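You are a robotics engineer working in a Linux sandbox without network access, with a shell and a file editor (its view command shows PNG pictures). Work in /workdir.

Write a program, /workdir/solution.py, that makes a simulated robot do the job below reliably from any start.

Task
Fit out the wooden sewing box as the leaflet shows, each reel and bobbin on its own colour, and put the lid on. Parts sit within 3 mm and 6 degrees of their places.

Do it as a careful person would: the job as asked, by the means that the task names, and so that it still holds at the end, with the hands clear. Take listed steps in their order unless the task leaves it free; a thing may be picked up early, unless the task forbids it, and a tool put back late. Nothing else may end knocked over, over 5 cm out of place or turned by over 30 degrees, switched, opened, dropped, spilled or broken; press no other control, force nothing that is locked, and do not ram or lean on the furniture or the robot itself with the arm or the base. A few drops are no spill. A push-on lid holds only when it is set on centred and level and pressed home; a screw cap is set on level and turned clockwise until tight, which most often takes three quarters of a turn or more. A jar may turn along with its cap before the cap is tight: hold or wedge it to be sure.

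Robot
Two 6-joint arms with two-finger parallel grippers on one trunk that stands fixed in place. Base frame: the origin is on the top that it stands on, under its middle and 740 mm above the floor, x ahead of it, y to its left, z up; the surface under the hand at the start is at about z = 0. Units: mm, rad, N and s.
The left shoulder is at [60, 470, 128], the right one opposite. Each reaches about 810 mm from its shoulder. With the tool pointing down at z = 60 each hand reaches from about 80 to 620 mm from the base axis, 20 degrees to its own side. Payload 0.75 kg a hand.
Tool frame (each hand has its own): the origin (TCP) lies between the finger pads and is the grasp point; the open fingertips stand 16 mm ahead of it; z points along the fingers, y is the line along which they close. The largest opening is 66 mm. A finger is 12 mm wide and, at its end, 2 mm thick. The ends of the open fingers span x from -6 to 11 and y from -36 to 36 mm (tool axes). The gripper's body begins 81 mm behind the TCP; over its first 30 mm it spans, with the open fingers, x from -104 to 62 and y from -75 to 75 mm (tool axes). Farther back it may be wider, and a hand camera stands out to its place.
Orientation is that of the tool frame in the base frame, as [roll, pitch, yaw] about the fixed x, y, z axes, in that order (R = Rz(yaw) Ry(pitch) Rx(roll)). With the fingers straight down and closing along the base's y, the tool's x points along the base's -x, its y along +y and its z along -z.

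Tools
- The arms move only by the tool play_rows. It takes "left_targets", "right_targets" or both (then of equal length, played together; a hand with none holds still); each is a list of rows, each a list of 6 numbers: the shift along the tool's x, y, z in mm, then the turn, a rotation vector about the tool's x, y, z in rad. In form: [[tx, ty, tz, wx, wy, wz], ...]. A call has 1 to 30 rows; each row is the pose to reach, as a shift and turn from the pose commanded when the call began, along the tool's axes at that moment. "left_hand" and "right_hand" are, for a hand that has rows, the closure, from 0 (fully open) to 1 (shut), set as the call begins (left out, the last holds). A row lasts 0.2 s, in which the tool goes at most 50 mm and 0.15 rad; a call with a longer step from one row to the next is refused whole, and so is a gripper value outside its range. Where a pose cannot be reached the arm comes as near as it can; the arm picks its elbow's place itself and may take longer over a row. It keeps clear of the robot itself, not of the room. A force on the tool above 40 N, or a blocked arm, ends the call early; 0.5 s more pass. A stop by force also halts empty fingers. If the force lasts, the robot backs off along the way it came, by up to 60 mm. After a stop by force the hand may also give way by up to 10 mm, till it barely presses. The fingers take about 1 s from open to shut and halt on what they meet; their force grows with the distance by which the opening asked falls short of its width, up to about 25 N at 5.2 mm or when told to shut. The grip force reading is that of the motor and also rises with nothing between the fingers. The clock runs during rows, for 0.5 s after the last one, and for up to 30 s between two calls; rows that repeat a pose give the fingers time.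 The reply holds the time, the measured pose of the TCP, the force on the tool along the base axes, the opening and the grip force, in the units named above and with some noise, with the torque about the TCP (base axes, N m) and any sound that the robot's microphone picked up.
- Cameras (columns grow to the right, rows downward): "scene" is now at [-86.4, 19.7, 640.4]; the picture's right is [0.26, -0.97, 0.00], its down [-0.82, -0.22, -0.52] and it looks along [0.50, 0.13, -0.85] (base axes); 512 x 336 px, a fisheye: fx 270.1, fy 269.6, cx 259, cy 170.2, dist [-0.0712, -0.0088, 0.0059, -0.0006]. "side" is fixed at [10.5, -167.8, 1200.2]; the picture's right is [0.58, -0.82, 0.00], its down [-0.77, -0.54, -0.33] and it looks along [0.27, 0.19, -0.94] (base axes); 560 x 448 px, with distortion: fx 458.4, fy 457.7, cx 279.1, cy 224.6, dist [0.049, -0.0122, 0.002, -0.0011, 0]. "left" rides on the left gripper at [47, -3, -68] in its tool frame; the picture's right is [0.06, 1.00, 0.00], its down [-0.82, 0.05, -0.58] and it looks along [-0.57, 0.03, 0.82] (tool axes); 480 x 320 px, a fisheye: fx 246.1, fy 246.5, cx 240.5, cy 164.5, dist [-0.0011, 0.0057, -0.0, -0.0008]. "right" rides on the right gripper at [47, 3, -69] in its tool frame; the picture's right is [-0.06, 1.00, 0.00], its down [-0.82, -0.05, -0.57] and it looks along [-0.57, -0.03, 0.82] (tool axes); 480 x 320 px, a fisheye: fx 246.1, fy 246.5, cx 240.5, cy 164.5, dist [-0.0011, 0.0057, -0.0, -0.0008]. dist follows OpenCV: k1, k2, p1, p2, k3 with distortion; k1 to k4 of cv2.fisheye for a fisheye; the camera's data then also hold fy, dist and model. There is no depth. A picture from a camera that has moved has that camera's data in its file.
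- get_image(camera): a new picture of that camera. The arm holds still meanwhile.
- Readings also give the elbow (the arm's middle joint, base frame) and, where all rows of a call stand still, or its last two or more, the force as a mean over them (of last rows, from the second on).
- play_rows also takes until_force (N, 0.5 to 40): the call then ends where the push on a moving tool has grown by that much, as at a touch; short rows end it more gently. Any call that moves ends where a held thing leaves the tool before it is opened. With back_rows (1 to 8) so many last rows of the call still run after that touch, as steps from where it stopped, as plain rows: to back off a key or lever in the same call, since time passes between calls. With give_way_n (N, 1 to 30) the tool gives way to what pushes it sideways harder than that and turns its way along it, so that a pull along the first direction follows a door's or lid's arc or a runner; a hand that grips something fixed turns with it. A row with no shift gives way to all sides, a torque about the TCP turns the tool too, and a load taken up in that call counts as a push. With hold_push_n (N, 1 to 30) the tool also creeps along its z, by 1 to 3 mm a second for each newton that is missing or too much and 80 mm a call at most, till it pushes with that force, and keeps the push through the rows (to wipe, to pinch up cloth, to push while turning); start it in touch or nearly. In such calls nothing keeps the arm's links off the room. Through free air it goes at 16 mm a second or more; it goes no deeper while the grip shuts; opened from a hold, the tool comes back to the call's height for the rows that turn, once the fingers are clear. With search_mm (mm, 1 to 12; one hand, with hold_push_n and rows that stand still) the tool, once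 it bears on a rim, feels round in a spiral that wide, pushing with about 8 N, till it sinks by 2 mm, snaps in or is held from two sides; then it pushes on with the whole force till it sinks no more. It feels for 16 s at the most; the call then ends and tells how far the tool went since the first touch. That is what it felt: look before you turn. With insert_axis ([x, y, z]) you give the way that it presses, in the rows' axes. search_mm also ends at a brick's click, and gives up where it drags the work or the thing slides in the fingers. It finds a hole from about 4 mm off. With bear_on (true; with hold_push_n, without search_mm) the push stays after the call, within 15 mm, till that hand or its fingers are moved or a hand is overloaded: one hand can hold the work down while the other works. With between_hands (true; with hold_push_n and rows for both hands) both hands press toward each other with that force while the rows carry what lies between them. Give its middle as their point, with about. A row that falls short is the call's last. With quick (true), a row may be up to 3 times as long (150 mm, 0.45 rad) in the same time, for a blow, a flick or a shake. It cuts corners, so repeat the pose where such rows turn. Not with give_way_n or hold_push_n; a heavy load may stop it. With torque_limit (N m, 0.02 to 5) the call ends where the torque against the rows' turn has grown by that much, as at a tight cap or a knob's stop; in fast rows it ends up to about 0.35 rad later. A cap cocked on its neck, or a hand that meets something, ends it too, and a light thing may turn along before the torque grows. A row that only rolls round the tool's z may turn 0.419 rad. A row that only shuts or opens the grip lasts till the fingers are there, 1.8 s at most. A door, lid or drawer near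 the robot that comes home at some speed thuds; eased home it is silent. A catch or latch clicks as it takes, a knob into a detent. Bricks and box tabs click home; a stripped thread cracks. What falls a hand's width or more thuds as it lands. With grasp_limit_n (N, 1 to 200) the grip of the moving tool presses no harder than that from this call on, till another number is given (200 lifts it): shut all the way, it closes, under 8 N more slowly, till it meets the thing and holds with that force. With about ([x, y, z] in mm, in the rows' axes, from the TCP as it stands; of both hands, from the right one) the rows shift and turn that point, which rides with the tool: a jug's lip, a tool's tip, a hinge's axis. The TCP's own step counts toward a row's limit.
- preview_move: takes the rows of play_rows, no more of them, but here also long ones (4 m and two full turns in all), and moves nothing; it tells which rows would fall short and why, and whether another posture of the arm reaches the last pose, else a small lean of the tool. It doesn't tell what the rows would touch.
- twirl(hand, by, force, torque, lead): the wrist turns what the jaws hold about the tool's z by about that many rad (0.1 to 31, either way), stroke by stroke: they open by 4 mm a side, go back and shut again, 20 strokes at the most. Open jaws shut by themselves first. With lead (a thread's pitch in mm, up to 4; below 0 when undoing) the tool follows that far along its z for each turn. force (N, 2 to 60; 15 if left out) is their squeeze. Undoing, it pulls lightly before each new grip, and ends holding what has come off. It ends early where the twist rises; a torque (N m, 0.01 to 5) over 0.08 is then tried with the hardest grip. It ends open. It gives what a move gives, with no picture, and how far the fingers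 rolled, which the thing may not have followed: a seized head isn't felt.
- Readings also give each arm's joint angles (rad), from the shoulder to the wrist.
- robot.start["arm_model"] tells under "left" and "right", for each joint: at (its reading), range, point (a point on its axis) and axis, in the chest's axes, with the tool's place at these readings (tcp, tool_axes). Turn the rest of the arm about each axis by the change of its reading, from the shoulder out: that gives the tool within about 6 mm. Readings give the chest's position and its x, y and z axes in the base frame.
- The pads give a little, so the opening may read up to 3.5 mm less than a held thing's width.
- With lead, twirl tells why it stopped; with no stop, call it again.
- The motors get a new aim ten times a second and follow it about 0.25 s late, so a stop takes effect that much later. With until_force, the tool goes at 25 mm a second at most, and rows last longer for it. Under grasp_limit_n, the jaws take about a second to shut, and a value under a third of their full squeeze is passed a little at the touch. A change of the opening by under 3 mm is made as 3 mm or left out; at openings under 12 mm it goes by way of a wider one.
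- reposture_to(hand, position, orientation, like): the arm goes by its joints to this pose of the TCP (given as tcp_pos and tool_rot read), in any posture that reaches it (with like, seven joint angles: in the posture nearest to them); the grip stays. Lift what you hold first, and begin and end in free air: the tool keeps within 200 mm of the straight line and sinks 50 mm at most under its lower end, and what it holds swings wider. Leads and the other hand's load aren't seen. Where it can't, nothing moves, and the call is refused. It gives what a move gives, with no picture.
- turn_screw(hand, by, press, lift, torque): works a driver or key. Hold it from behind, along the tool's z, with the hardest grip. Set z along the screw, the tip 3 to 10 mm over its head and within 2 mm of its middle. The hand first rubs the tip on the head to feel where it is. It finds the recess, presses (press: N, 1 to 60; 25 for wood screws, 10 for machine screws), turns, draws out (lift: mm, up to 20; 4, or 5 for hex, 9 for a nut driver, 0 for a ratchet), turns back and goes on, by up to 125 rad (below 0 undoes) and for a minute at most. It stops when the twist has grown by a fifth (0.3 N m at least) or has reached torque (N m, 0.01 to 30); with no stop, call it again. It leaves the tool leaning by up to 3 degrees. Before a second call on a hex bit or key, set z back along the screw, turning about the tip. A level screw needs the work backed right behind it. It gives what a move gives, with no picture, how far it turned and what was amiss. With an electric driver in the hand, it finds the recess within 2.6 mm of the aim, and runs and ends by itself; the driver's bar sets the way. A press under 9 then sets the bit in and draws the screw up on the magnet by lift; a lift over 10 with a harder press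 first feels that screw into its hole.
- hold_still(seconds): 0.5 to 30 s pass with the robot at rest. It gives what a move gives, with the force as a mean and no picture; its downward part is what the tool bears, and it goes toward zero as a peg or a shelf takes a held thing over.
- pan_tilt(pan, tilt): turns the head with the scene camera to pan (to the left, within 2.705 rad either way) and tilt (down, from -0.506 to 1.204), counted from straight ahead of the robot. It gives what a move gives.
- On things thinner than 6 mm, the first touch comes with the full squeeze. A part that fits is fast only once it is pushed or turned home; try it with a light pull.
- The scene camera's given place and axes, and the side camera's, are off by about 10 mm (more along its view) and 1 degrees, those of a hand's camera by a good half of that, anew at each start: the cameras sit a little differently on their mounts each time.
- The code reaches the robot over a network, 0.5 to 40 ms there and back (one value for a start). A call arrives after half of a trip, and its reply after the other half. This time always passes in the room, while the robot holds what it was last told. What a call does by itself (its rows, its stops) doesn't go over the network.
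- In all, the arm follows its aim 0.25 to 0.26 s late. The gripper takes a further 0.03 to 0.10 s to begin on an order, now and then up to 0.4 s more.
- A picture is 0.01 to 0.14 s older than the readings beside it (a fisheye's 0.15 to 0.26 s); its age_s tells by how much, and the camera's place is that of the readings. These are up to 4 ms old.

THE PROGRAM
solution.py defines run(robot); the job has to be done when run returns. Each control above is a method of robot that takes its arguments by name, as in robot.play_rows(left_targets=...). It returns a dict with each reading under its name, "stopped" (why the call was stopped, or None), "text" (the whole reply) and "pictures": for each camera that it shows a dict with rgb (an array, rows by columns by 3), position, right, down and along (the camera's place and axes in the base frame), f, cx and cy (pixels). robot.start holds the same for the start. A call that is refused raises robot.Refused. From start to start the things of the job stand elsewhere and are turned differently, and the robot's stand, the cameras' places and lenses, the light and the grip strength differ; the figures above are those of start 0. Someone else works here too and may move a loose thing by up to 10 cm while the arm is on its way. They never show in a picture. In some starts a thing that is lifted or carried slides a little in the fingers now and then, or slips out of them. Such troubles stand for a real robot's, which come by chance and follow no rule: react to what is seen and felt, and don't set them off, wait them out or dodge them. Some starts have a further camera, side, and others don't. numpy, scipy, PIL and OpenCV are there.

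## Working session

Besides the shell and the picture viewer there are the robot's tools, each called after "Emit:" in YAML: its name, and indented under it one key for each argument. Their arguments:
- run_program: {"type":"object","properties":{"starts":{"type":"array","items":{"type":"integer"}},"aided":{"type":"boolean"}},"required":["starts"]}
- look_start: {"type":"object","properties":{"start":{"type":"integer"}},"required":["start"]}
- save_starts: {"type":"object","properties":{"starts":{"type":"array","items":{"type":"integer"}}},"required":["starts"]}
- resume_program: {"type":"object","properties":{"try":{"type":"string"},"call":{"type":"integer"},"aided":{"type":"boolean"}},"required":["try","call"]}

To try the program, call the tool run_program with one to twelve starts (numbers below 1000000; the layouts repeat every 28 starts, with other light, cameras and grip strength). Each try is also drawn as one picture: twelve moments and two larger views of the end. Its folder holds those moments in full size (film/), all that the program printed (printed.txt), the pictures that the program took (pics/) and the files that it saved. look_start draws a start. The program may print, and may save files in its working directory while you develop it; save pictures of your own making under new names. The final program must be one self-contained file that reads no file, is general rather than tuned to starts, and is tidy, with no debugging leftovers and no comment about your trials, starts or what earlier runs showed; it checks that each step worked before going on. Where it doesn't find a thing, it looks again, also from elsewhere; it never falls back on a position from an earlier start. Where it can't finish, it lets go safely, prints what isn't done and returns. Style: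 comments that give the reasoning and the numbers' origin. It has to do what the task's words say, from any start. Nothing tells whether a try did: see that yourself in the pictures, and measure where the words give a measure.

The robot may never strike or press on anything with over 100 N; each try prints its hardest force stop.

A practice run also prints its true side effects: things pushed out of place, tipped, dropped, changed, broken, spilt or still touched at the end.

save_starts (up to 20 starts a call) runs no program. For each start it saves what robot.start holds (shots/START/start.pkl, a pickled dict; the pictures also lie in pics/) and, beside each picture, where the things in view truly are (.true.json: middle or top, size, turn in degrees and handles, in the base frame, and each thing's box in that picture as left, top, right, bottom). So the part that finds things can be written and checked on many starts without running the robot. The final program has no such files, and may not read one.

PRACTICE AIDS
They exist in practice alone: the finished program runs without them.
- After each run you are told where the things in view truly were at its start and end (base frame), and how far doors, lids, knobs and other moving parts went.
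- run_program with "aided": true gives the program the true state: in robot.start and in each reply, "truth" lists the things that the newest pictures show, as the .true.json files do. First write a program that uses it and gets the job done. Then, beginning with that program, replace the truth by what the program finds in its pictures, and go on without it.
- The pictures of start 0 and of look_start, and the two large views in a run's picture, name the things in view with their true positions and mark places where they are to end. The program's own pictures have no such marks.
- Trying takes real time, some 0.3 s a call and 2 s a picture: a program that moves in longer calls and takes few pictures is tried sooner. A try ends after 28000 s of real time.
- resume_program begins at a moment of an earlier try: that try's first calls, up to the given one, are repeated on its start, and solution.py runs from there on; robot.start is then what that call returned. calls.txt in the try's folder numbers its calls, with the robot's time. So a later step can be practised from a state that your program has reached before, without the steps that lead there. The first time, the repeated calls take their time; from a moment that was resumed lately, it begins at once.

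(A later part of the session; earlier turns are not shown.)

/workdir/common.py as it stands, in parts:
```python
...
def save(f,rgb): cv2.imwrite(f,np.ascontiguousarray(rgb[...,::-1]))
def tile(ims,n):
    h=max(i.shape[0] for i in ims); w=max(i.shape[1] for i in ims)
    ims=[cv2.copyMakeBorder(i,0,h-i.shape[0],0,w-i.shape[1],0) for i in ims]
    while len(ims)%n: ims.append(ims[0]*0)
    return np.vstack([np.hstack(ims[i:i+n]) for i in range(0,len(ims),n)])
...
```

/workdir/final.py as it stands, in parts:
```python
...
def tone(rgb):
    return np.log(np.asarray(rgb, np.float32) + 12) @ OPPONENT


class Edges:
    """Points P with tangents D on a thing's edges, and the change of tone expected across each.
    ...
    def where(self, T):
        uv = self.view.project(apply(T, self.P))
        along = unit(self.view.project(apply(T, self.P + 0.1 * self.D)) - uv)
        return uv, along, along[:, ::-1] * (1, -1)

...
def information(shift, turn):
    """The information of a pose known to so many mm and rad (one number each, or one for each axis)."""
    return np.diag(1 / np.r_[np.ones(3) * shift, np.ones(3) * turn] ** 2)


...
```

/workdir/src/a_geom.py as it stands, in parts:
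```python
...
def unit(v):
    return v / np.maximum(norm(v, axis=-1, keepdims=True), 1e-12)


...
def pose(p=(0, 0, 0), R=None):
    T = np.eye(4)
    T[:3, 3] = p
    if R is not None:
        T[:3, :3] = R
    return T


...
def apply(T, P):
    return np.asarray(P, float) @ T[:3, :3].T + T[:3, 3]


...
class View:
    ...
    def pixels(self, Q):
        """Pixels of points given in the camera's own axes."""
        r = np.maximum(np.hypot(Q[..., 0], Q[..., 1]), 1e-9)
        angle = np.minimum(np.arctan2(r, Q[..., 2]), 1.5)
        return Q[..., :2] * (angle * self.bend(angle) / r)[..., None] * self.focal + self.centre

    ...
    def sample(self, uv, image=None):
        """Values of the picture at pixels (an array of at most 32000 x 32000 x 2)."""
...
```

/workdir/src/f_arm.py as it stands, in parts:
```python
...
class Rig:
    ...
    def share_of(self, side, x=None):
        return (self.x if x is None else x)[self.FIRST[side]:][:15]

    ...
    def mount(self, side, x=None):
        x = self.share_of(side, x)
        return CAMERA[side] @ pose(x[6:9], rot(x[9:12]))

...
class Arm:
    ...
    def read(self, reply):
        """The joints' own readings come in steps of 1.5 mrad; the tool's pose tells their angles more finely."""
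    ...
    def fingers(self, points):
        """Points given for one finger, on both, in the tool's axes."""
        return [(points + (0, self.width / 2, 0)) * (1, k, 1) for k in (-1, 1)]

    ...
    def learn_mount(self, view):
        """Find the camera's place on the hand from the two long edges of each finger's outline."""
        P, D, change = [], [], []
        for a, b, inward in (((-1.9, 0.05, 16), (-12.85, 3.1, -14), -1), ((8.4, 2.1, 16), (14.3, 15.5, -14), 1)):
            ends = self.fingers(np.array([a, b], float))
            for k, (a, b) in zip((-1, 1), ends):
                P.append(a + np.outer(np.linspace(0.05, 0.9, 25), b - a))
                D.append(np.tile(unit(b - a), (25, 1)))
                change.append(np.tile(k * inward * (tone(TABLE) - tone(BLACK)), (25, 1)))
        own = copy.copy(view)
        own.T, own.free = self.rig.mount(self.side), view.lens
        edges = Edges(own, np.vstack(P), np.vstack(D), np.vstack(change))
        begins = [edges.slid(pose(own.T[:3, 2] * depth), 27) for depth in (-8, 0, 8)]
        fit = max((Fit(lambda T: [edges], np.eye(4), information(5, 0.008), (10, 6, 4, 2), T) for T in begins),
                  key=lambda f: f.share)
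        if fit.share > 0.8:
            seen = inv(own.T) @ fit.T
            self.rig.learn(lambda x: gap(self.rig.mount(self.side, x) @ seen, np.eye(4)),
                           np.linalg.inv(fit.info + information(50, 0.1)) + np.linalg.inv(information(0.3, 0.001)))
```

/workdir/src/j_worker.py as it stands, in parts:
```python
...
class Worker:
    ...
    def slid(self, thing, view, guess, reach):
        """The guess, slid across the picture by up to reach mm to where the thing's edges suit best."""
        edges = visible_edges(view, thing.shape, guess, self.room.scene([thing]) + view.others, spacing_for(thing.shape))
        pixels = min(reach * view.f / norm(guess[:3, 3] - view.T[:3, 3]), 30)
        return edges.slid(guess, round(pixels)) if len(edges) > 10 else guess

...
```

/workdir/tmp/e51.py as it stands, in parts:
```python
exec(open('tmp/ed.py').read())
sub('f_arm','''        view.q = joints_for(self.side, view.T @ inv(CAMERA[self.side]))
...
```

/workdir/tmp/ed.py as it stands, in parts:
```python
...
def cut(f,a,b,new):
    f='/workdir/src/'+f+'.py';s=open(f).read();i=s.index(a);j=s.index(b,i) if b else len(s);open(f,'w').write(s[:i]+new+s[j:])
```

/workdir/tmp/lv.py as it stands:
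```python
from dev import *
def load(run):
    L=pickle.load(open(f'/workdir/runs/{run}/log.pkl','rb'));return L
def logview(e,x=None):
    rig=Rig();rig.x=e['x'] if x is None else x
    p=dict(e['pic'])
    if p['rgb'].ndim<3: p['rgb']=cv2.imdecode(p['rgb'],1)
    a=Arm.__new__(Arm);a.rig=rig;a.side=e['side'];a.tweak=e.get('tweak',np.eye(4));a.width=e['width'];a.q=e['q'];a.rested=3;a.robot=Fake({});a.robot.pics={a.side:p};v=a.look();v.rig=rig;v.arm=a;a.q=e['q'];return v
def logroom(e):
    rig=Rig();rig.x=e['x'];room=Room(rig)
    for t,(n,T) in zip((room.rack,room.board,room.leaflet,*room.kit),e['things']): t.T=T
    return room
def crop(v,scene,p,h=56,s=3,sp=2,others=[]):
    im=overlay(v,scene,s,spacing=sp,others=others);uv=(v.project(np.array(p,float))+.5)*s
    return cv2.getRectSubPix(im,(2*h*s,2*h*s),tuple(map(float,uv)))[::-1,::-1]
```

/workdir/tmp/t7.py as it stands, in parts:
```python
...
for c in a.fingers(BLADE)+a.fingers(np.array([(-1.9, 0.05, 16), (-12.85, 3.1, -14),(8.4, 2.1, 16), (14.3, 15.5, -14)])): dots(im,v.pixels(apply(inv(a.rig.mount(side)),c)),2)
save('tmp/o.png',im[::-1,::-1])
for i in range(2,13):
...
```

```bash
cd /workdir; cat > tmp/t8.py <<'E'
exec(open('tmp/lv.py').read())
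import glob,os
np.set_printoptions(precision=1,suppress=True,linewidth=200)
out=[]
for r in sorted(os.listdir('runs')):
    if r[:3] not in ('030','032','033','034'): continue
    try: L=load(r)['log']
    except Exception as ex: continue
    for i,side in enumerate(('left','right')):
        e=L[i]
        if e['side']!=side: continue
        out.append((r,side,{k:e[k] for k in ('side','pic','q','width','x','tweak')},Rig().share_of(side,L[2]['x']).copy(),Rig().share_of(side,L[-1]['x']).copy(),Rig().share_of(side,L[16]['x']).copy()))
pickle.dump(out,open('tmp/mounts.pkl','wb'))
for r,side,e,x2,xe,x16 in out:
    v=logview(e,np.zeros(33));a=v.arm;a.learn_mount(v);x=a.rig.share_of(side)
    print(r,side,'replay',x[6:9],x[9:12]*1000,'run',x2[6:9],x2[9:12]*1000,'end',xe[6:9],xe[9:12]*1000, '***' if norm(x[6:9]-x2[6:9])>1 else '', '!!!' if norm(xe[6:9]-x2[6:9])>2.5 else '')
E
./py tmp/t8.py
```

```text
030_start33 left replay [ 3.5  1.7 -9. ] [-1.6 -0.1 10.6] run [ 3.5  1.7 -9. ] [-1.7 -0.1 10.7] end [  4.    2.  -10.4] [-4.5 -6.   9.2]  
030_start33 right replay [-6.5  1.6 10.8] [ 1.5 -2.5 -3.9] run [-6.5  1.6 10.8] [ 1.5 -2.6 -4. ] end [-6.2  1.8 10.3] [ 3.4 -4.1 -4.1]  
030_start5 left replay [ 2.2 -3.6 -1.7] [-1.3  0.3 -1.6] run [ 2.2 -3.6 -1.7] [-1.2  0.3 -1.6] end [ 3.3 -3.3 -2.7] [ -3.8 -10.3  -2.9]  
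030_start5 right replay [-0.9 -0.4  2.1] [-2.5  0.2 -0.6] run [-0.9 -0.4  2.1] [-2.4  0.3 -0.6] end [-0.8 -0.8  1.6] [-7.5  1.6  0. ]  
030_start61 left replay [-2.2 -8.2  6.3] [ 4.3 -0.1  8.1] run [-2.2 -8.2  6.3] [ 4.2 -0.1  8.1] end [-2.5 -7.5  5.5] [8.5 1.6 8.5]  
030_start61 right replay [4.9 4.8 1.4] [ 1.1  0.4 -0.5] run [4.9 4.8 1.4] [ 1.2  0.5 -0.4] end [5.3 5.1 0.7] [ 4.4 -2.6 -1.1]  
030_start81 left replay [-0.4  3.1  4.3] [-0.1  2.3 -1.6] run [-0.4  3.1  4.3] [-0.1  2.3 -1.6] end [-1.7  3.3  3.6] [-1.8 14.9  1.5]  
030_start81 right replay [-5.8 -5.1 -4.4] [-0.6 -2.1  0.9] run [-5.8 -5.1 -4.4] [-0.7 -2.1  0.8] end [-5.6 -5.4 -5. ] [-4.9 -2.6  1. ]  
030_start82 left replay [ 1.6 -1.4 -0.9] [-1.2  1.2 -3.5] run [ 1.6 -1.4 -0.9] [-1.2  1.3 -3.5] end [ 1.7 -1.7 -1.4] [-6.3 -0.8 -4.1]  
030_start82 right replay [1.8 4.4 1.5] [-1.8 -0.2 -1.6] run [1.8 4.4 1.5] [-1.9 -0.2 -1.5] end [2.5 4.4 0.8] [-4.7 -4.6 -2.2]  
030_start83 left replay [ 4.   2.  -8.1] [ 2.1  1.8 -3.4] run [ 4.  2. -8.] [ 2.   1.8 -3.5] end [ 4.3  3.7 -9.7] [ 9.9 -2.9 -5.7]  
030_start83 right replay [ 4.3 -1.5 13.9] [-2.1  0.8  1.9] run [ 4.3 -1.5 13.9] [-2.1  0.8  1.9] end [ 4.3 -1.5 13.8] [-4.5  2.1  2.4]  
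030_start85 left replay [ 2.8 -7.6  5.7] [0.2 1.4 5.1] run [ 2.8 -7.6  5.7] [0.2 1.3 5.2] end [ 2.9 -7.5  5. ] [-2.9  3.2  5.7]  
030_start85 right replay [ 2.3 -0.6  2. ] [ 1.1  1.1 -0.4] run [ 2.3 -0.6  2. ] [ 1.2  1.1 -0.4] end [ 2.2 -0.5  1.4] [2.4 5.7 0.8]  
030_start86 left replay [ 2.2  3.3 -7.1] [ 1.7  1.5 -2.6] run [ 2.2  3.3 -7.1] [ 1.5  1.4 -2.6] end [ 2.6  4.3 -8.2] [ 5.6 -2.4 -3.3]  
030_start86 right replay [-0.4 -0.   3.2] [ 1.8 -0.7  3.1] run [-0.4 -0.   3.2] [ 2.1 -0.7  3.2] end [-0.1  0.4  2.7] [ 5.3 -0.   3.7]  
030_start91 left replay [1.8 1.7 1.2] [ 4.3  2.5 -3.2] run [1.8 1.7 1.2] [ 4.4  2.5 -3.2] end [ 1.2  3.1 -0.8] [11.2  8.7 -1.6]  
030_start91 right replay [ 1.3  0.7 -4. ] [ 1.9  0.9 -7.2] run [ 1.3  0.6 -4. ] [ 1.8  0.8 -7.4] end [ 1.2  1.  -4.6] [ 4.6  2.5 -7. ]  
030_start92 left replay [ 1.7 -3.5 -5.4] [ 1.   1.5 -2.9] run [ 1.7 -3.5 -5.4] [ 1.   1.4 -2.8] end [ 0.7 -3.4 -6.1] [-1.1  6.8 -2.7]  
030_start92 right replay [ 2.1 -2.4 -6.1] [ -3.    1.2 -12.4] run [ 2.1 -2.4 -6.1] [ -3.1   1.2 -12.4] end [ 2.5 -2.8 -6.8] [-12.5  -2.8 -13. ]  
030_start93 left replay [0.7 2.  2.6] [2.9 0.5 2.7] run [0.7 2.  2.6] [2.9 0.5 2.7] end [-0.1  2.2  2.6] [6.2 5.3 3.3]  
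030_start93 right replay [4.2 0.2 6.9] [0.4 1.  1.7] run [4.2 0.2 6.9] [0.3 1.1 1.7] end [4.3 0.3 6.4] [-0.2  1.3  1.9]  
030_start95 left replay [ 0.6  1.3 -2.6] [-1.  -0.5  5.4] run [ 0.6  1.3 -2.6] [-1.1 -0.5  5.4] end [ 0.8  1.8 -3.8] [-1.1 -3.5  4.8]  
030_start95 right replay [-1.3 -2.1  8.3] [ 1.9 -2.1 11.3] run [-1.3 -2.1  8.3] [ 1.8 -2.1 11.3] end [-1.3 -1.9  7.4] [ 2.3 -0.2 11.9]  
032_start0 left replay [-2.9  1.  -4.1] [-1.1  1.1 -4.5] run [-2.9  1.  -4.1] [-1.   1.1 -4.5] end [-3.2  1.  -5. ] [-5.1  4.6 -3.7]  
032_start0 right replay [ 1.3  2.8 -5.1] [ 1.6 -1.1  8.4] run [ 1.2  2.8 -5.1] [ 1.5 -1.1  8.4] end [ 1.2  3.  -5.7] [4.8 1.9 9.2]  
032_start1 left replay [-2.3 -0.4 -3.6] [0.5 0.2 0.4] run [-2.3 -0.4 -3.6] [0.5 0.2 0.4] end [-2.8 -0.3 -4.5] [-2.   4.6  1.2]  
032_start1 right replay [-1.9  2.4  1.9] [-2.5 -0.6  0.2] run [-1.9  2.4  1.9] [-2.5 -0.6  0.2] end [-1.8  2.1  1.6] [-7.2  0.3  0.9]  
032_start10 left replay [-1.   6.5  9.9] [-1.4  1.2  1.2] run [-1.   6.5  9.9] [-1.3  1.2  1.2] end [-1.7  7.3 10. ] [-2.7  7.7  3.2]  
032_start10 right replay [ 6.5 -2.9 -6.5] [-0.7  1.5 -3.5] run [ 6.5 -2.9 -6.5] [-0.7  1.5 -3.5] end [ 7.2 -2.9 -6.8] [-3.9 -1.8 -3.4]  
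032_start12 left replay [-1.2 -2.7 -9. ] [ 0.3  0.3 -3.3] run [-1.2 -2.7 -8.9] [ 0.3  0.2 -3.3] end [-0.7 -2.8 -9.2] [-1.3 -1.5 -3.2]  
032_start12 right replay [-3.  -8.9  6.3] [ 4.3 -0.6 -5.1] run [-3.  -9.   6.3] [ 4.2 -0.6 -4.9] end [-3.3 -8.8  5.8] [ 7.6  6.4 -4. ]  
032_start13 left replay [ 5.  -0.2  1.8] [ 2.6  3.  -1. ] run [ 5.  -0.3  1.8] [ 2.6  3.  -1.1] end [4.4 0.8 0.3] [6.1 9.6 0.4]  
032_start13 right replay [5.6 0.6 3. ] [-1.6  0.4  5.4] run [5.6 0.6 3. ] [-1.8  0.3  5.5] end [5.9 0.3 2.5] [-5.7  0.5  5.7]  
032_start3 left replay [ 2.8 -3.6  0.2] [-1.8  1.5 -5.7] run [ 2.9 -3.6  0.2] [-1.8  1.4 -5.6] end [ 3.1 -3.5 -0.9] [-7.6 -1.5 -6.2]  
032_start3 right replay [ 1.2  0.7 -5. ] [-2.  -0.   0.9] run [ 1.2  0.7 -5. ] [-2.  -0.1  0.9] end [ 1.2  0.5 -5.4] [-5.5  2.1  1.5]  
032_start4 left replay [ 0.5 -4.3  1.8] [-1.1 -2.8 18.9] run [ 0.5 -4.3  1.8] [-1.1 -2.8 18.8] end [ 1.8 -5.3  0.8] [ -8.5 -22.9  15.1]  
032_start4 right replay [1.8 2.4 1.1] [-1.7 -1.1 14.9] run [1.8 2.4 1.1] [-1.7 -1.1 14.9] end [1.  2.5 1. ] [-3.8  9.8 17.5]  
032_start5 left replay [ 2.2 -3.6 -1.7] [-1.3  0.4 -1.7] run [ 2.2 -3.6 -1.7] [-1.2  0.3 -1.7] end [ 3.4 -3.7 -1.9] [ -3.4 -10.2  -2.9]  
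032_start5 right replay [-0.9 -0.4  2.1] [-2.4  0.2 -0.6] run [-0.9 -0.4  2.1] [-2.4  0.2 -0.6] end [-0.7 -0.8  1.8] [-7.9  1.9  0.2]  
032_start6 left replay [-0.1  5.4 -1.3] [ 0.9  1.1 -3.6] run [-0.1  5.3 -1.3] [ 0.6  1.1 -3.8] end [-0.2  5.7 -1.7] [ 2.6  1.7 -3.5]  
032_start6 right replay [-1.   2.6  7.8] [ 1.1 -0.8  4.4] run [-1.   2.6  7.8] [ 1.  -0.8  4.3] end [-1.2  2.8  7.4] [1.8 5.2 6.1]  
032_start7 left replay [-3.8 -0.7 11. ] [-5.5 -2.7  9.3] run [-3.8 -0.7 11. ] [-5.4 -2.7  9.3] end [-3.3 -1.2 10.8] [-13.5  -7.2   8.2]  
032_start7 right replay [-2.2  1.1  5.4] [ 0.4  0.6 -4.1] run [-2.2  1.1  5.4] [ 0.4  0.6 -4. ] end [-2.6  1.1  5.4] [-0.6  4.1 -3.2]  
032_start8 left replay [ -1.7 -11.4   1.1] [ 1.9  0.2 -2.9] run [ -1.7 -11.4   1.1] [ 1.9  0.2 -2.9] end [ -2.3 -11.4   0.3] [-1.2  6.2 -2.7]  
032_start8 right replay [ 0.4 -0.7  4.7] [-1.2 -1.1  5.8] run [ 0.4 -0.7  4.7] [-1.2 -1.1  5.8] end [ 0.4 -1.2  4.6] [-5.2  0.2  6. ]  
032_start9 left replay [ 2.9  3.6 -2. ] [-3.5  0.9  3. ] run [ 2.9  3.6 -2. ] [-3.4  0.9  3.1] end [ 2.3  3.  -2.5] [-11.5   4.3   3.3]  
032_start9 right replay [-0.2 -1.6  0.7] [-0.7  0.3 -0.2] run [-0.2 -1.6  0.7] [-0.7  0.3 -0.2] end [-0.3 -1.6  0.3] [-3.4  4.1  0.8]  
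033_start0 left replay [-2.8  1.  -4.1] [-1.1  1.  -4.3] run [-2.8  1.  -4.1] [-1.   1.1 -4.3] end [-3.1  1.5 -5.9] [-5.4  2.9 -3.6]  
033_start0 right replay [ 1.2  2.8 -5.1] [ 1.5 -1.1  8.5] run [ 1.2  2.8 -5.1] [ 1.5 -1.1  8.4] end [ 1.1  3.4 -6.3] [4.7 1.9 9. ]  
033_start10 left replay [-1.   6.5  9.9] [-1.4  1.1  1.2] run [-1.   6.5  9.9] [-1.4  1.2  1.2] end [-1.5  7.8  9.3] [-1.9  7.4  3.4]  
033_start10 right replay [ 6.5 -2.9 -6.5] [-0.7  1.4 -3.4] run [ 6.5 -2.9 -6.5] [-0.8  1.5 -3.5] end [ 7.1 -2.8 -7.2] [-4.2 -1.9 -3.8]  
033_start13 left replay [ 5.  -0.2  1.8] [ 2.6  3.  -1. ] run [ 5.  -0.3  1.8] [ 2.6  3.  -1.1] end [4.4 0.8 0.2] [6.6 9.2 0.4]  
033_start13 right replay [5.6 0.6 3. ] [-1.7  0.3  5.4] run [5.6 0.6 3. ] [-1.8  0.4  5.4] end [5.8 0.4 2.5] [-6.1  0.6  5.5]  
033_start3 left replay [ 2.9 -3.5  0.1] [-1.8  1.4 -5.6] run [ 2.9 -3.5  0.1] [-1.6  1.4 -5.6] end [ 3.1 -3.3 -1.2] [-7.7 -1.1 -6.1]  
033_start3 right replay [ 1.2  0.8 -5. ] [-1.9 -0.1  0.9] run [ 1.2  0.8 -5. ] [-2.  -0.1  0.9] end [ 1.3  0.7 -5.6] [-5.6  1.6  1.5]  
033_start4 left replay [ 0.5 -4.3  1.8] [-1.1 -2.7 18.9] run [ 0.5 -4.3  1.7] [-1.1 -2.8 18.9] end [-0.2 -3.4 -6.6] [ -8.4 -22.9  13.3]  !!!
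033_start4 right replay [1.8 2.4 1.1] [-1.7 -1.1 14.8] run [1.8 2.4 1.1] [-1.7 -1.1 14.9] end [1.1 2.4 0.7] [-4.1  9.9 17.6]  
033_start5 left replay [ 2.2 -3.6 -1.7] [-1.3  0.4 -1.7] run [ 2.2 -3.6 -1.7] [-1.2  0.3 -1.7] end [ 3.4 -3.6 -2.1] [ -4.3 -10.2  -2.9]  
033_start5 right replay [-0.9 -0.4  2.1] [-2.3  0.3 -0.8] run [-0.9 -0.4  2.1] [-2.3  0.2 -0.7] end [-0.6 -0.7  1.8] [-7.4  2.   0.2]  
033_start6 left replay [-0.1  5.4 -1.3] [ 0.7  1.1 -3.6] run [-0.1  5.3 -1.3] [ 0.5  1.1 -3.7] end [ 0.1  6.4 -3. ] [ 2.9  0.6 -3.3]  
033_start6 right replay [-1.   2.6  7.8] [ 1.  -0.5  4.2] run [-1.   2.6  7.8] [ 1.  -0.6  4.2] end [-1.3  3.   7.1] [2.3 5.  5.9]  
033_start9 left replay [ 2.9  3.6 -2. ] [-3.4  0.9  3. ] run [ 2.9  3.6 -2. ] [-3.4  0.9  3.1] end [ 2.2  3.8 -2.7] [-8.8  4.8  3.4]  
033_start9 right replay [-0.2 -1.6  0.7] [-0.7  0.3 -0.3] run [-0.2 -1.6  0.7] [-0.7  0.3 -0.2] end [ 0.  -1.6  0.2] [-2.2  3.4  1.1]  
034_start100 left replay [-3.   0.4 13.6] [ 1.3 -0.1  5.5] run [-3.   0.4 13.7] [ 1.3 -0.1  5.4] end [-3.6  1.  13. ] [4.1 7.5 7.4]  
034_start100 right replay [2.6 6.9 7.8] [-2.8 -1.1  7.3] run [2.6 6.9 7.8] [-2.8 -1.1  7.3] end [2.4 7.4 7.3] [-3.9  2.9  8.6]  
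034_start102 left replay [0.1 3.  3.8] [-1.7  2.5 -9.5] run [0.1 3.  3.8] [-1.7  2.5 -9.6] end [-0.4  3.1  2.9] [-5.3  4.7 -9.4]  
034_start102 right replay [ 4.3 -5.7  0.2] [1.3 1.3 1.1] run [ 4.3 -5.7  0.2] [1.4 1.3 1. ] end [ 4.4 -5.7 -0.2] [-0.2  3.1  1.8]  
034_start103 left replay [2.  1.1 5.1] [-0.8  2.8 -3.7] run [2.  1.1 5. ] [-0.8  2.8 -3.7] end [1.4 1.5 3.5] [-5.5  8.9 -2.5]  
034_start103 right replay [-2.6  4.5 15.1] [ 1.8 -1.6  4.4] run [-2.6  4.5 15.1] [ 1.6 -1.6  4.4] end [-2.6  4.9 14.7] [3.3 2.2 5.9]  
034_start105 left replay [ 0.1 -2.  -9.1] [ 3.7  1.2 -8.3] run [ 0.1 -2.  -9.1] [ 3.7  1.2 -8.4] end [  0.9  -0.6 -10.6] [10.7 -5.6 -8.8]  
034_start105 right replay [2.9 5.7 4.3] [-1.5  0.1  0.8] run [2.9 5.7 4.3] [-1.5  0.1  0.8] end [2.8 5.5 3.9] [-4.4  0.4  0.8]  
034_start107 left replay [ 2.7 -9.6  3. ] [4.7 1.  1.2] run [ 2.7 -9.6  3. ] [4.7 1.  1.1] end [ 3.3 -8.5  2.2] [11.3 -5.4  1. ]  
034_start107 right replay [ 0.3 -3.3  2.8] [-3.9  0.9 -5.9] run [ 0.3 -3.3  2.8] [-4.   0.8 -5.9] end [-0.1 -3.3  1.7] [-12.6   7.6  -4.7]  
034_start108 left replay [-6.4 -5.2  0.3] [ 1.4 -1.7  1.4] run [-6.4 -5.2  0.3] [ 1.5 -1.7  1.5] end [-6.3 -4.7 -0.8] [ 1.2 -2.3  2. ]  
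034_start108 right replay [-0.1 -1.9 -2.2] [ 1.3 -1.4  7.7] run [-0.1 -1.9 -2.1] [ 1.2 -1.4  7.8] end [ 0.7 -1.7 -3. ] [ 0.2 -6.7  7.5]  
034_start109 left replay [ 0.4  0.2 -4.4] [-0.   0.6  4.7] run [ 0.4  0.2 -4.4] [-0.   0.7  4.6] end [-0.2  0.7 -6.1] [-1.7  5.1  5.4]  
034_start109 right replay [4.  3.8 5.3] [-1.2  1.3  7. ] run [4.  3.8 5.3] [-1.3  1.3  6.9] end [3.2 4.  4.4] [-3.  12.7  9.7]  
034_start110 left replay [ 3.8 -2.2 -2. ] [2.7 1.9 1.7] run [ 3.9 -2.2 -2. ] [2.7 1.9 1.7] end [ 3.6 -1.8 -2.6] [5.  4.3 2. ]  
034_start110 right replay [-1.9 -0.6  4.7] [ 1.5 -1.4 10.4] run [-1.9 -0.6  4.7] [ 1.4 -1.4 10.4] end [-2.3 -0.3  4.2] [ 2.3  5.9 12.1]  
034_start111 left replay [  2.4   6.5 -12.9] [-3.3  2.6 -5.5] run [  2.4   6.5 -12.9] [-3.3  2.6 -5.5] end [  1.8   6.  -19.4] [-10.3   8.   -4.9]  !!!
034_start111 right replay [-3.9  1.8  6.5] [-3.7 -0.2 -0.7] run [-3.9  1.8  6.5] [-4.  -0.2 -0.7] end [-4.3  1.9  6. ] [-9.5  5.6  0.9]  
034_start96 left replay [ -1.8  -3.6 -12.9] [ -0.4   0.8 -13.1] run [ -1.8  -3.6 -12.9] [ -0.5   0.8 -13.1] end [ -2.   -4.5 -15.6] [ -7.6   1.6 -13.1]  !!!
034_start96 right replay [ 3.1  0.1 -3.1] [-3.4 -0.1  2.2] run [ 3.1  0.1 -3. ] [-3.4 -0.2  2.2] end [ 3.8 -0.4 -3.7] [-11.8  -2.7   2.5]  
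034_start98 left replay [5.9 6.2 2.1] [-0.4  1.   2.8] run [5.9 6.2 2.1] [-0.4  1.   2.8] end [6.4 9.7 1.5] [-0.9 -4.3  0.9]  !!!
034_start98 right replay [ 6.4  0.  11.1] [-3.3  0.3  1.3] run [ 6.4  0.  11.1] [-3.2  0.3  1.3] end [ 7.6 -0.  10.9] [-8.4 -9.4 -0.5]  
034_start99 left replay [-3.4 -3.7 -0.8] [-0.4 -2.   0.9] run [-0.2 -6.3  8.6] [-0.5 -3.2 23. ] end [-0.6 -3.9 -1.2] [ -3.5 -31.   16.1] *** !!!
034_start99 right replay [ 1.1 -1.7  0.7] [1.7 0.3 1.1] run [ 1.1 -1.7  0.7] [1.8 0.3 1.1] end [ 1.5 -1.4 -0.2] [3.4 1.3 1.6]  
```

```bash
cd /workdir; cat > tmp/t9.py <<'E'
exec(open('tmp/lv.py').read())
np.set_printoptions(precision=1,suppress=True,linewidth=200)
M=pickle.load(open('tmp/mounts.pkl','rb'))
def edges_of(a,view):
    P, D, change = [], [], []
    for p, b, inward in (((-1.9, 0.05, 16), (-12.85, 3.1, -14), -1), ((8.4, 2.1, 16), (14.3, 15.5, -14), 1)):
        ends = a.fingers(np.array([p, b], float))
        for k, (p, b) in zip((-1, 1), ends):
            P.append(p + np.outer(np.linspace(0.05, 0.9, 25), b - p))
            D.append(np.tile(unit(b - p), (25, 1)))
            change.append(np.tile(k * inward * (tone(TABLE) - tone(BLACK)), (25, 1)))
    own = copy.copy(view)
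    own.T, own.free = a.rig.mount(a.side), view.lens
    return own,Edges(own, np.vstack(P), np.vstack(D), np.vstack(change))
ims=[]
for r,side,e,x2,xe,x16 in M:
    if (r,side) not in (('034_start99','left'),('033_start4','left')): continue
    v=logview(e,np.zeros(33));a=v.arm
    own,edges=edges_of(a,v)
    for depth in range(-16,17,4):
        f=Fit(lambda T: [edges], np.eye(4), information(5, 0.008), (10, 6, 4, 2), edges.slid(pose(own.T[:3, 2] * depth), 27))
        m=gap(inv(own.T)@inv(f.T)@own.T,np.eye(4))
        print(r,depth,'%.2f'%f.share,m[:3],m[3:]*1000)
    im=big(np.clip(v.rgb*1.5,0,255).astype(np.uint8),3)
    for x,col in ((x2,(255,0,0)),(xe,(0,255,0))):
        uv=v.pixels(apply(inv(CAMERA[side]@pose(x[6:9],rot(x[9:12]))),edges.P))
        for p in (uv+.5)*3: cv2.circle(im,tuple(int(t) for t in p),1,col,-1)
    ims.append(im[480:,:][::-1,::-1])
save('tmp/o.png',np.vstack(ims))
E
./py tmp/t9.py
```

```text
033_start4 -16 0.95 [-2.7 -7.4 11.6] [-5.  -0.4 -5.4]
033_start4 -12 0.95 [-2.7 -7.4 11.6] [-5.  -0.3 -5.5]
033_start4 -8 0.96 [ 1.2 -4.5  1.8] [-3.5 -9.4 19.9]
033_start4 -4 0.96 [ 1.2 -4.5  1.8] [-3.4 -9.3 19.8]
033_start4 0 0.97 [ 1.2 -4.5  1.8] [-3.4 -9.3 19.9]
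033_start4 4 0.96 [-2.6 -2.  -7.7] [-4.3 -1.4 -2.5]
033_start4 8 0.96 [-2.6 -2.  -7.7] [-4.3 -1.4 -2.5]
033_start4 12 0.96 [-2.6 -2.  -7.7] [-4.4 -1.4 -2.5]
033_start4 16 0.96 [-2.6 -2.  -7.7] [-4.3 -1.4 -2.5]
034_start99 -16 0.94 [-3.3 -9.1 18.2] [-2.8 -2.5 -1.6]
034_start99 -12 0.94 [-7.4 -6.9 10.7] [ -2.1   7.7 -24.6]
034_start99 -8 0.93 [ 0.5 -6.4  8.7] [ -1.9 -10.6  24.2]
034_start99 -4 0.94 [-3.3 -3.8 -0.8] [-1.4 -3.2  0.9]
034_start99 0 0.94 [-3.3 -3.8 -0.8] [-1.4 -3.2  0.9]
034_start99 4 0.94 [-3.3 -3.8 -0.8] [-1.5 -3.3  0.8]
034_start99 8 0.94 [-3.3 -3.8 -0.8] [-1.6 -3.3  0.9]
034_start99 12 0.94 [-3.3 -3.8 -0.8] [-1.3 -3.2  0.8]
034_start99 16 0.94 [-3.3 -3.8 -0.8] [-1.4 -3.2  0.9]
```

View /workdir/tmp/o.png

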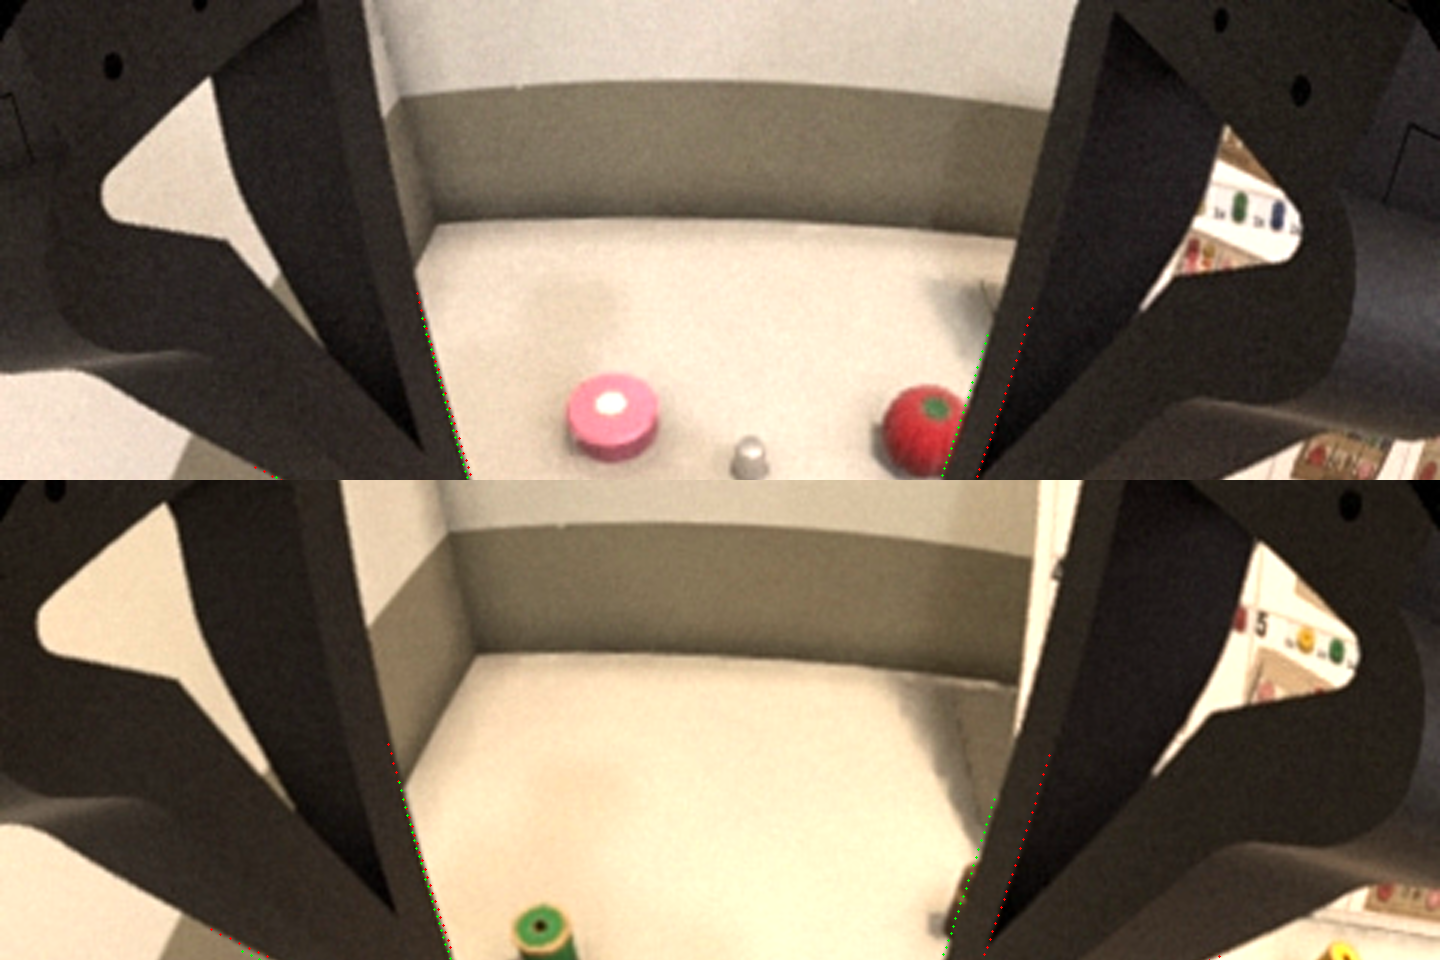

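```bash
cd /workdir; cat > tmp/t9.py <<'E'
exec(open('tmp/lv.py').read())
np.set_printoptions(precision=1,suppress=True,linewidth=200)
M=pickle.load(open('tmp/mounts.pkl','rb'))
def edges_of(a,view):
    P, D, change = [], [], []
    for p, b, inward in (((-1.9, 0.05, 16), (-12.85, 3.1, -14), -1), ((8.4, 2.1, 16), (14.3, 15.5, -14), 1)):
        ends = a.fingers(np.array([p, b], float))
        for k, (p, b) in zip((-1, 1), ends):
            P.append(p + np.outer(np.linspace(0.05, 0.9, 25), b - p))
            D.append(np.tile(unit(b - p), (25, 1)))
            change.append(np.tile(k * inward * (tone(TABLE) - tone(BLACK)), (25, 1)))
    own = copy.copy(view)
    own.T, own.free = a.rig.mount(a.side), view.lens
    return own,Edges(own, np.vstack(P), np.vstack(D), np.vstack(change))
for r,side,e,x2,xe,x16 in M:
    v=logview(e,np.zeros(33));a=v.arm
    own,edges=edges_of(a,v)
    res=[]
    for depth in range(-16,17,4):
        f=Fit(lambda T: [edges], np.eye(4), information(5, 0.008), (10, 6, 4, 2), edges.slid(pose(own.T[:3, 2] * depth), 27))
        m=gap(inv(own.T)@inv(f.T)@own.T,np.eye(4))
        uv,_,across=edges.where(f.T)
        c=(tone(v.sample(uv+2.5*across))-tone(v.sample(uv-2.5*across)))[:,0]*np.sign(edges.change[:,0])
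        res.append((c.reshape(4,-1).mean(1),f.share,m))
    best=max(res,key=lambda t:t[0].sum())
    others=[t for t in res if norm(t[2][:3]-best[2][:3])>1.5]
    print(r,side,(best[0]*100).round(),'%.2f'%best[1],best[2][:3],len(others),(max(others,key=lambda t:t[0].sum())[0]*100).round() if others else '','***' if norm(best[2][:3]-x2[6:9])>1.5 else '')
E
./py tmp/t9.py
```

```text
030_start33 left [82. 69. 70. 44.] 1.00 [ 3.6  1.6 -9.1] 4 [76. 28. 70. 49.] 
030_start33 right [87. 71. 55. 32.] 0.90 [-6.5  1.7 11. ] 5 [84.  2. 54. 11.] 
030_start5 left [77. 67. 76. 51.] 0.99 [ 2.3 -3.7 -1.7] 3 [72. 29. 76. 56.] 
030_start5 right [86. 69. 60. 31.] 0.94 [-1.  -0.6  2.1] 5 [85. 23. 61. 44.] 
030_start61 left [80. 50. 75. 52.] 1.00 [-2.5 -8.2  6.3] 3 [26. 50. 73. 55.] 
030_start61 right [84. 67. 57. 19.] 0.91 [5.2 5.  1.4] 2 [85. 31. 57. 28.] 
030_start81 left [89. 79. 63. 51.] 1.00 [-0.8  3.2  4.4] 1 [30. 79. 67. 50.] 
030_start81 right [71. 85. 61. 72.] 0.97 [-5.8 -5.3 -4.4] 3 [35. 81. 66. 73.] 
030_start82 left [82. 72. 52. 41.] 0.96 [ 1.6 -1.5 -0.9] 3 [80. 23. 51. 45.] 
030_start82 right [83. 78. 59. 32.] 0.92 [2.1 4.4 1.5] 2 [82. 24. 58. 35.] 
030_start83 left [79. 45. 55. 39.] 0.93 [ 4.1  2.3 -8.1] 4 [72. 27. 55. 51.] 
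030_start83 right [76. 76. 53. 42.] 0.97 [ 4.5 -1.6 14. ] 6 [ 1. 76. 54. 42.] 
030_start85 left [64. 75. 78. 63.] 1.00 [ 2.8 -7.7  5.8] 4 [26. 68. 80. 62.] 
030_start85 right [73. 83. 63. 51.] 1.00 [ 2.3 -0.5  2. ] 4 [73. 25. 63. 60.] 
030_start86 left [82. 74. 64. 52.] 1.00 [ 2.2  3.5 -7.1] 4 [79. 30. 65. 53.] 
030_start86 right [78. 77. 61. 40.] 0.98 [-0.4  0.1  3.2] 2 [27. 80. 59. 37.] 
030_start91 left [85. 48. 62. 41.] 0.97 [1.5 1.9 1.2] 4 [80. 23. 62. 52.] 
030_start91 right [84. 71. 57. 36.] 0.95 [ 1.3  0.8 -4.1] 3 [20. 71. 61. 32.] 
030_start92 left [87. 79. 76. 67.] 1.00 [ 1.5 -3.6 -5.5] 4 [88. 29. 76. 64.] 
030_start92 right [68. 82. 65. 66.] 1.00 [ 2.2 -2.6 -6.2] 4 [28. 81. 64. 65.] 
030_start93 left [92. 59. 69. 41.] 0.99 [0.6 2.2 2.6] 3 [90. 25. 68. 53.] 
030_start93 right [72. 84. 56. 71.] 1.00 [4.3 0.2 6.9] 5 [72. 21. 56. 73.] 
030_start95 left [78. 76. 62. 57.] 1.00 [ 0.6  1.3 -2.7] 3 [77. 32. 64. 57.] 
030_start95 right [70. 90. 63. 43.] 0.99 [-1.3 -2.1  8.4] 4 [ 1. 89. 58. 47.] 
032_start0 left [83. 78. 65. 59.] 1.00 [-3.2  1.  -4.1] 4 [30. 75. 69. 57.] 
032_start0 right [70. 75. 59. 64.] 1.00 [ 1.3  2.9 -5.2] 5 [31. 74. 61. 63.] 
032_start1 left [74. 81. 70. 58.] 1.00 [-2.5 -0.4 -3.6] 3 [32. 74. 74. 56.] 
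032_start1 right [71. 79. 59. 40.] 0.98 [-2.   2.4  1.9] 2 [32. 82. 61. 41.] 
032_start10 left [93. 53. 61. 38.] 0.98 [-1.2  6.6 10. ] 5 [92.  4. 61. 34.] 
032_start10 right [79. 84. 69. 59.] 0.99 [ 6.8 -3.  -6.6] 3 [31. 82. 66. 62.] 
032_start12 left [79. 74. 67. 61.] 1.00 [-1.3 -2.8 -9. ] 4 [81. 30. 63. 57.] 
032_start12 right [66. 83. 64. 78.] 0.98 [-3.2 -8.9  6.4] 4 [36. 83. 62. 78.] 
032_start13 left [75. 57. 68. 63.] 0.95 [ 4.8 -0.1  1.8] 2 [70. 30. 69. 53.] 
032_start13 right [73. 78. 60. 53.] 0.98 [5.9 0.5 3. ] 5 [73. 28. 60. 47.] 
032_start3 left [93. 63. 67. 43.] 0.99 [ 2.9 -3.8  0.2] 2 [91. 31. 68. 53.] 
032_start3 right [80. 83. 66. 54.] 0.99 [ 1.3  0.6 -5.1] 4 [80. 33. 67. 64.] 
032_start4 left [58. 80. 74. 64.] 0.96 [-2.6 -2.  -7.7] 5 [28. 79. 75. 62.] ***
032_start4 right [67. 84. 57. 64.] 1.00 [1.7 2.4 1.1] 5 [68. 23. 57. 67.] 
032_start5 left [77. 67. 76. 51.] 0.99 [ 2.3 -3.7 -1.7] 3 [72. 29. 76. 56.] 
032_start5 right [86. 69. 59. 31.] 0.94 [-1.  -0.5  2.1] 5 [85. 23. 60. 45.] 
032_start6 left [64. 57. 66. 40.] 0.94 [-0.1  5.5 -1.3] 3 [66. 27. 66. 50.] 
032_start6 right [75. 73. 60. 36.] 0.92 [-1.1  2.7  7.9] 5 [76. 21. 60. 54.] 
032_start7 left [89. 44. 66. 53.] 0.99 [-3.9 -0.9 11.1] 5 [90. 13. 66. 47.] 
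032_start7 right [79. 67. 56. 29.] 0.92 [-2.4  1.1  5.5] 5 [28. 66. 61. 35.] 
032_start8 left [88. 84. 82. 72.] 1.00 [ -2.  -11.6   1.1] 5 [35. 83.  2. 71.] 
032_start8 right [72. 90. 67. 53.] 0.98 [ 0.5 -0.8  4.7] 5 [39. 91. 67. 48.] 
032_start9 left [95. 60. 70. 36.] 0.99 [ 2.9  3.5 -2.1] 3 [93. 30. 69. 46.] 
032_start9 right [75. 84. 61. 77.] 1.00 [-0.2 -1.7  0.7] 3 [32. 83. 63. 76.] 
033_start0 left [83. 78. 65. 59.] 1.00 [-3.2  0.9 -4.1] 4 [30. 74. 69. 57.] 
033_start0 right [70. 75. 59. 64.] 1.00 [ 1.3  2.9 -5.2] 5 [29. 74. 61. 63.] 
033_start10 left [93. 53. 61. 38.] 0.98 [-1.2  6.6 10. ] 5 [92.  4. 62. 34.] 
033_start10 right [79. 84. 69. 58.] 0.99 [ 6.8 -3.  -6.6] 3 [31. 82. 66. 62.] 
033_start13 left [74. 58. 69. 63.] 0.95 [ 4.8 -0.1  1.8] 4 [75. 35. 68. 63.] 
033_start13 right [74. 78. 60. 54.] 0.99 [5.9 0.5 3. ] 5 [74. 27. 60. 47.] 
033_start3 left [92. 63. 68. 42.] 0.99 [ 2.9 -3.7  0.1] 2 [91. 31. 69. 52.] 
033_start3 right [79. 83. 66. 54.] 0.99 [ 1.3  0.7 -5.1] 4 [80. 33. 67. 64.] 
033_start4 left [58. 80. 74. 64.] 0.96 [-2.6 -2.  -7.7] 5 [28. 79. 75. 62.] ***
033_start4 right [67. 84. 57. 64.] 1.00 [1.7 2.4 1.1] 5 [68. 23. 57. 67.] 
033_start5 left [77. 67. 76. 51.] 0.99 [ 2.3 -3.7 -1.7] 3 [72. 29. 76. 56.] 
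033_start5 right [87. 69. 59. 31.] 0.94 [-1.  -0.5  2.2] 5 [85. 23. 60. 45.] 
033_start6 left [64. 57. 66. 40.] 0.95 [-0.1  5.5 -1.3] 3 [66. 27. 66. 50.] 
033_start6 right [74. 74. 60. 35.] 0.93 [-1.1  2.7  7.9] 5 [76. 23. 61. 54.] 
033_start9 left [95. 60. 70. 37.] 0.99 [ 2.9  3.5 -2.1] 3 [93. 30. 68. 46.] 
033_start9 right [75. 84. 61. 76.] 1.00 [-0.2 -1.7  0.7] 3 [31. 83. 63. 76.] 
034_start100 left [93. 51. 63. 41.] 0.97 [-3.3  0.4 13.8] 6 [93.  2. 63. 33.] 
034_start100 right [85. 89. 58. 60.] 1.00 [2.6 6.9 7.9] 5 [85. 89. 59. 16.] 
034_start102 left [85. 69. 61. 33.] 0.97 [-0.1  3.   3.8] 3 [84.  1. 61. 34.] 
034_start102 right [75. 72. 63. 65.] 0.99 [ 4.4 -5.8  0.2] 4 [52. 73. 64. 65.] 
034_start103 left [87. 75. 62. 54.] 1.00 [1.8 1.1 5.1] 2 [88. 27. 63. 48.] 
034_start103 right [72. 88. 56. 38.] 0.96 [-2.7  4.7 15.2] 6 [72.  0. 56. 48.] 
034_start105 left [71. 78. 71. 65.] 1.00 [ 0.  -1.8 -9.2] 4 [28. 78. 74. 63.] 
034_start105 right [70. 76. 57. 52.] 0.99 [3.  5.7 4.3] 5 [71. 24. 55. 47.] 
034_start107 left [81. 70. 74. 59.] 0.99 [ 2.8 -9.6  3.1] 3 [23. 63. 70. 59.] 
034_start107 right [68. 77. 64. 67.] 0.99 [ 0.2 -3.6  2.8] 2 [28. 73. 62. 67.] 
034_start108 left [73. 77. 75. 59.] 1.00 [-6.6 -5.3  0.3] 1 [73. 25. 77. 54.] 
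034_start108 right [69. 68. 65. 74.] 0.99 [ 0.1 -1.9 -2.2] 5 [30. 72. 66. 75.] 
034_start109 left [72. 73. 67. 56.] 1.00 [ 0.2  0.2 -4.4] 3 [28. 74. 69. 55.] 
034_start109 right [66. 77. 51. 51.] 0.99 [3.9 3.9 5.3] 5 [68. 25. 52. 55.] 
034_start110 left [82. 71. 49. 42.] 0.97 [ 3.8 -2.1 -2. ] 4 [81. 24. 49. 43.] 
034_start110 right [87. 68. 62. 43.] 0.98 [-2.  -0.5  4.8] 2 [85. 21. 61. 47.] 
034_start111 left [89. 52. 65. 39.] 0.99 [  2.2   6.4 -13.1] 6 [85. 31. 65. 51.] 
034_start111 right [79. 87. 62. 32.] 0.95 [-4.1  1.7  6.6] 4 [28. 87. 59. 37.] 
034_start96 left [80. 78. 72. 65.] 1.00 [ -2.1  -3.8 -13.1] 5 [35. 79. 73. 63.] 
034_start96 right [71. 83. 63. 75.] 0.99 [ 3.3 -0.1 -3.1] 4 [72. 31. 63. 79.] 
034_start98 left [87. 77. 62. 58.] 0.98 [6.1 6.3 2.2] 2 [84. 34. 63. 52.] 
034_start98 right [73. 87. 59. 64.] 0.99 [ 6.8 -0.1 11.3] 5 [ 0. 86. 59. 65.] 
034_start99 left [49. 79. 72. 61.] 0.94 [-3.3 -3.8 -0.8] 3 [30. 71. 74. 59.] ***
034_start99 right [73. 77. 65. 69.] 0.99 [ 1.1 -1.6  0.7] 3 [32. 79. 63. 71.] 
```

```bash
cd /workdir; cp -r src tmp/src_034; cat > tmp/e1.py <<'E'
exec(open('tmp/ed.py').read())
cut('f_arm','        begins = [edges.slid(pose(own.T[:3, 2] * depth), 27)','        if fit.share > 0.8:','''
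        def contrast(fit):
            """The faint edge between two faces of a finger suits as well, but its outline is twice as strong."""
            uv, _, across = edges.where(fit.T)
            across = tone(view.sample(uv + 2.5 * across)) - tone(view.sample(uv - 2.5 * across))
            return np.maximum((across * edges.change)[:, 0].reshape(4, -1).mean(1), 0).prod()

        # Along its view the camera may sit 15 mm off.
        begins = [edges.slid(pose(own.T[:3, 2] * depth), 27) for depth in range(-16, 17, 4)]
        fit = max((Fit(lambda T: [edges], np.eye(4), information(5, 0.008), (10, 6, 4, 2), T) for T in begins), key=contrast)
''')
E
cat tmp/ed.py; ./py tmp/e1.py; tail -32 src/f_arm.py; ./build; cat py build; cat dev.py | head -30
```

```text
def sub(f,a,b,n=1):
    f='/workdir/src/'+f+'.py';s=open(f).read();assert a in s,(f,a);open(f,'w').write(s.replace(a,b) if n==0 else s.replace(a,b,n))
def cut(f,a,b,new):
    f='/workdir/src/'+f+'.py';s=open(f).read();i=s.index(a);j=s.index(b,i) if b else len(s);open(f,'w').write(s[:i]+new+s[j:])
            cv2.fillConvexPoly(hidden, cv2.convexHull(np.round(uv).astype(np.int32)), 1)
        view.lens, view.free = view.free, view.free & (cv2.dilate(hidden, np.ones((3, 3))) == 0)
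        return view

    def learn_mount(self, view):
        """Find the camera's place on the hand from the two long edges of each finger's outline."""
        P, D, change = [], [], []
        for a, b, inward in (((-1.9, 0.05, 16), (-12.85, 3.1, -14), -1), ((8.4, 2.1, 16), (14.3, 15.5, -14), 1)):
            ends = self.fingers(np.array([a, b], float))
            for k, (a, b) in zip((-1, 1), ends):
                P.append(a + np.outer(np.linspace(0.05, 0.9, 25), b - a))
                D.append(np.tile(unit(b - a), (25, 1)))
                change.append(np.tile(k * inward * (tone(TABLE) - tone(BLACK)), (25, 1)))
        own = copy.copy(view)
        own.T, own.free = self.rig.mount(self.side), view.lens
        edges = Edges(own, np.vstack(P), np.vstack(D), np.vstack(change))

        def contrast(fit):
            """The faint edge between two faces of a finger suits as well, but its outline is twice as strong."""
            uv, _, across = edges.where(fit.T)
            across = tone(view.sample(uv + 2.5 * across)) - tone(view.sample(uv - 2.5 * across))
            return np.maximum((across * edges.change)[:, 0].reshape(4, -1).mean(1), 0).prod()

        # Along its view the camera may sit 15 mm off.
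        begins = [edges.slid(pose(own.T[:3, 2] * depth), 27) for depth in range(-16, 17, 4)]
        fit = max((Fit(lambda T: [edges], np.eye(4), information(5, 0.008), (10, 6, 4, 2), T) for T in begins), key=contrast)
        if fit.share > 0.8:
            seen = inv(own.T) @ fit.T
            self.rig.learn(lambda x: gap(self.rig.mount(self.side, x) @ seen, np.eye(4)),
                           np.linalg.inv(fit.info + information(50, 0.1)) + np.linalg.inv(information(0.3, 0.001)))


#!/bin/bash
cd /workdir; PYTHONPATH=$PYTHONPATH:/workdir OMP_NUM_THREADS=1 OPENBLAS_NUM_THREADS=1 exec python "$@"
#!/bin/bash
cd /workdir; cat devhead.py src/[a-y]_*.py $1 devtail.py > solution.py; python -c "import ast;ast.parse(open('solution.py').read())"; python -m pyflakes solution.py 2>/dev/null | grep -v "imported but\|redefinition"
import glob,sys,time
VERB=[0]
def note(*a):
    if VERB[0]: print(*["%.2f"%x if isinstance(x,(float,np.floating)) else x for x in a])
sys.path.insert(0,'/workdir')
for _f in sorted(glob.glob('/workdir/src/[a-y]_*.py')): exec(compile(open(_f).read(),_f,'exec'))
import pickle,json
from common import start,truth,save,tile,big
np.set_printoptions(suppress=True,linewidth=170,precision=2)
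def render(view,scene,sub=1):
    r,c=np.mgrid[:view.h*sub,:view.w*sub];uv=(np.stack([c,r],-1).reshape(-1,2)+.5)/sub-.5
    out=[cast(scene,view.T[:3,3],view.rays(u)@view.T[:3,:3].T)[1] for u in np.array_split(uv,10*sub*sub)]
    return np.clip(np.vstack(out),0,255).reshape(view.h*sub,view.w*sub,3).astype(np.uint8)
def dots(im,uv,s,col=(0,255,255),r=1):
    for u in uv: cv2.circle(im,tuple(np.round(((u+.5)*s-.5)*8).astype(int).tolist()),r*8,col,-1,cv2.LINE_AA,3)
    return im
def overlay(view,scene,s=2,im=None,gain=1.2,spacing=2.5,others=[]):
    im=big(np.clip(view.rgb*gain,0,255).astype(np.uint8),s) if im is None else im
    for i,(sh,T) in enumerate(scene):
        e=visible_edges(view,sh,T,scene[:i]+scene[i+1:]+others,spacing);dots(im,view.project(apply(T,e.P)),s)
    return im
class Fake:
    def __init__(s,st): s.start=st;s.pics=st.get('pictures')
    def get_image(s,camera): return dict(pictures=s.pics)
def from_truth(room,tr):
    """put things where the truth says (dev only)"""
    seen=set();shorts=[]
    by={t.name:t for t in room.kit}
    for t in tr:
        n=t['name'];c=np.array(t['centre'],float);yaw=t['yaw']*DEG
```

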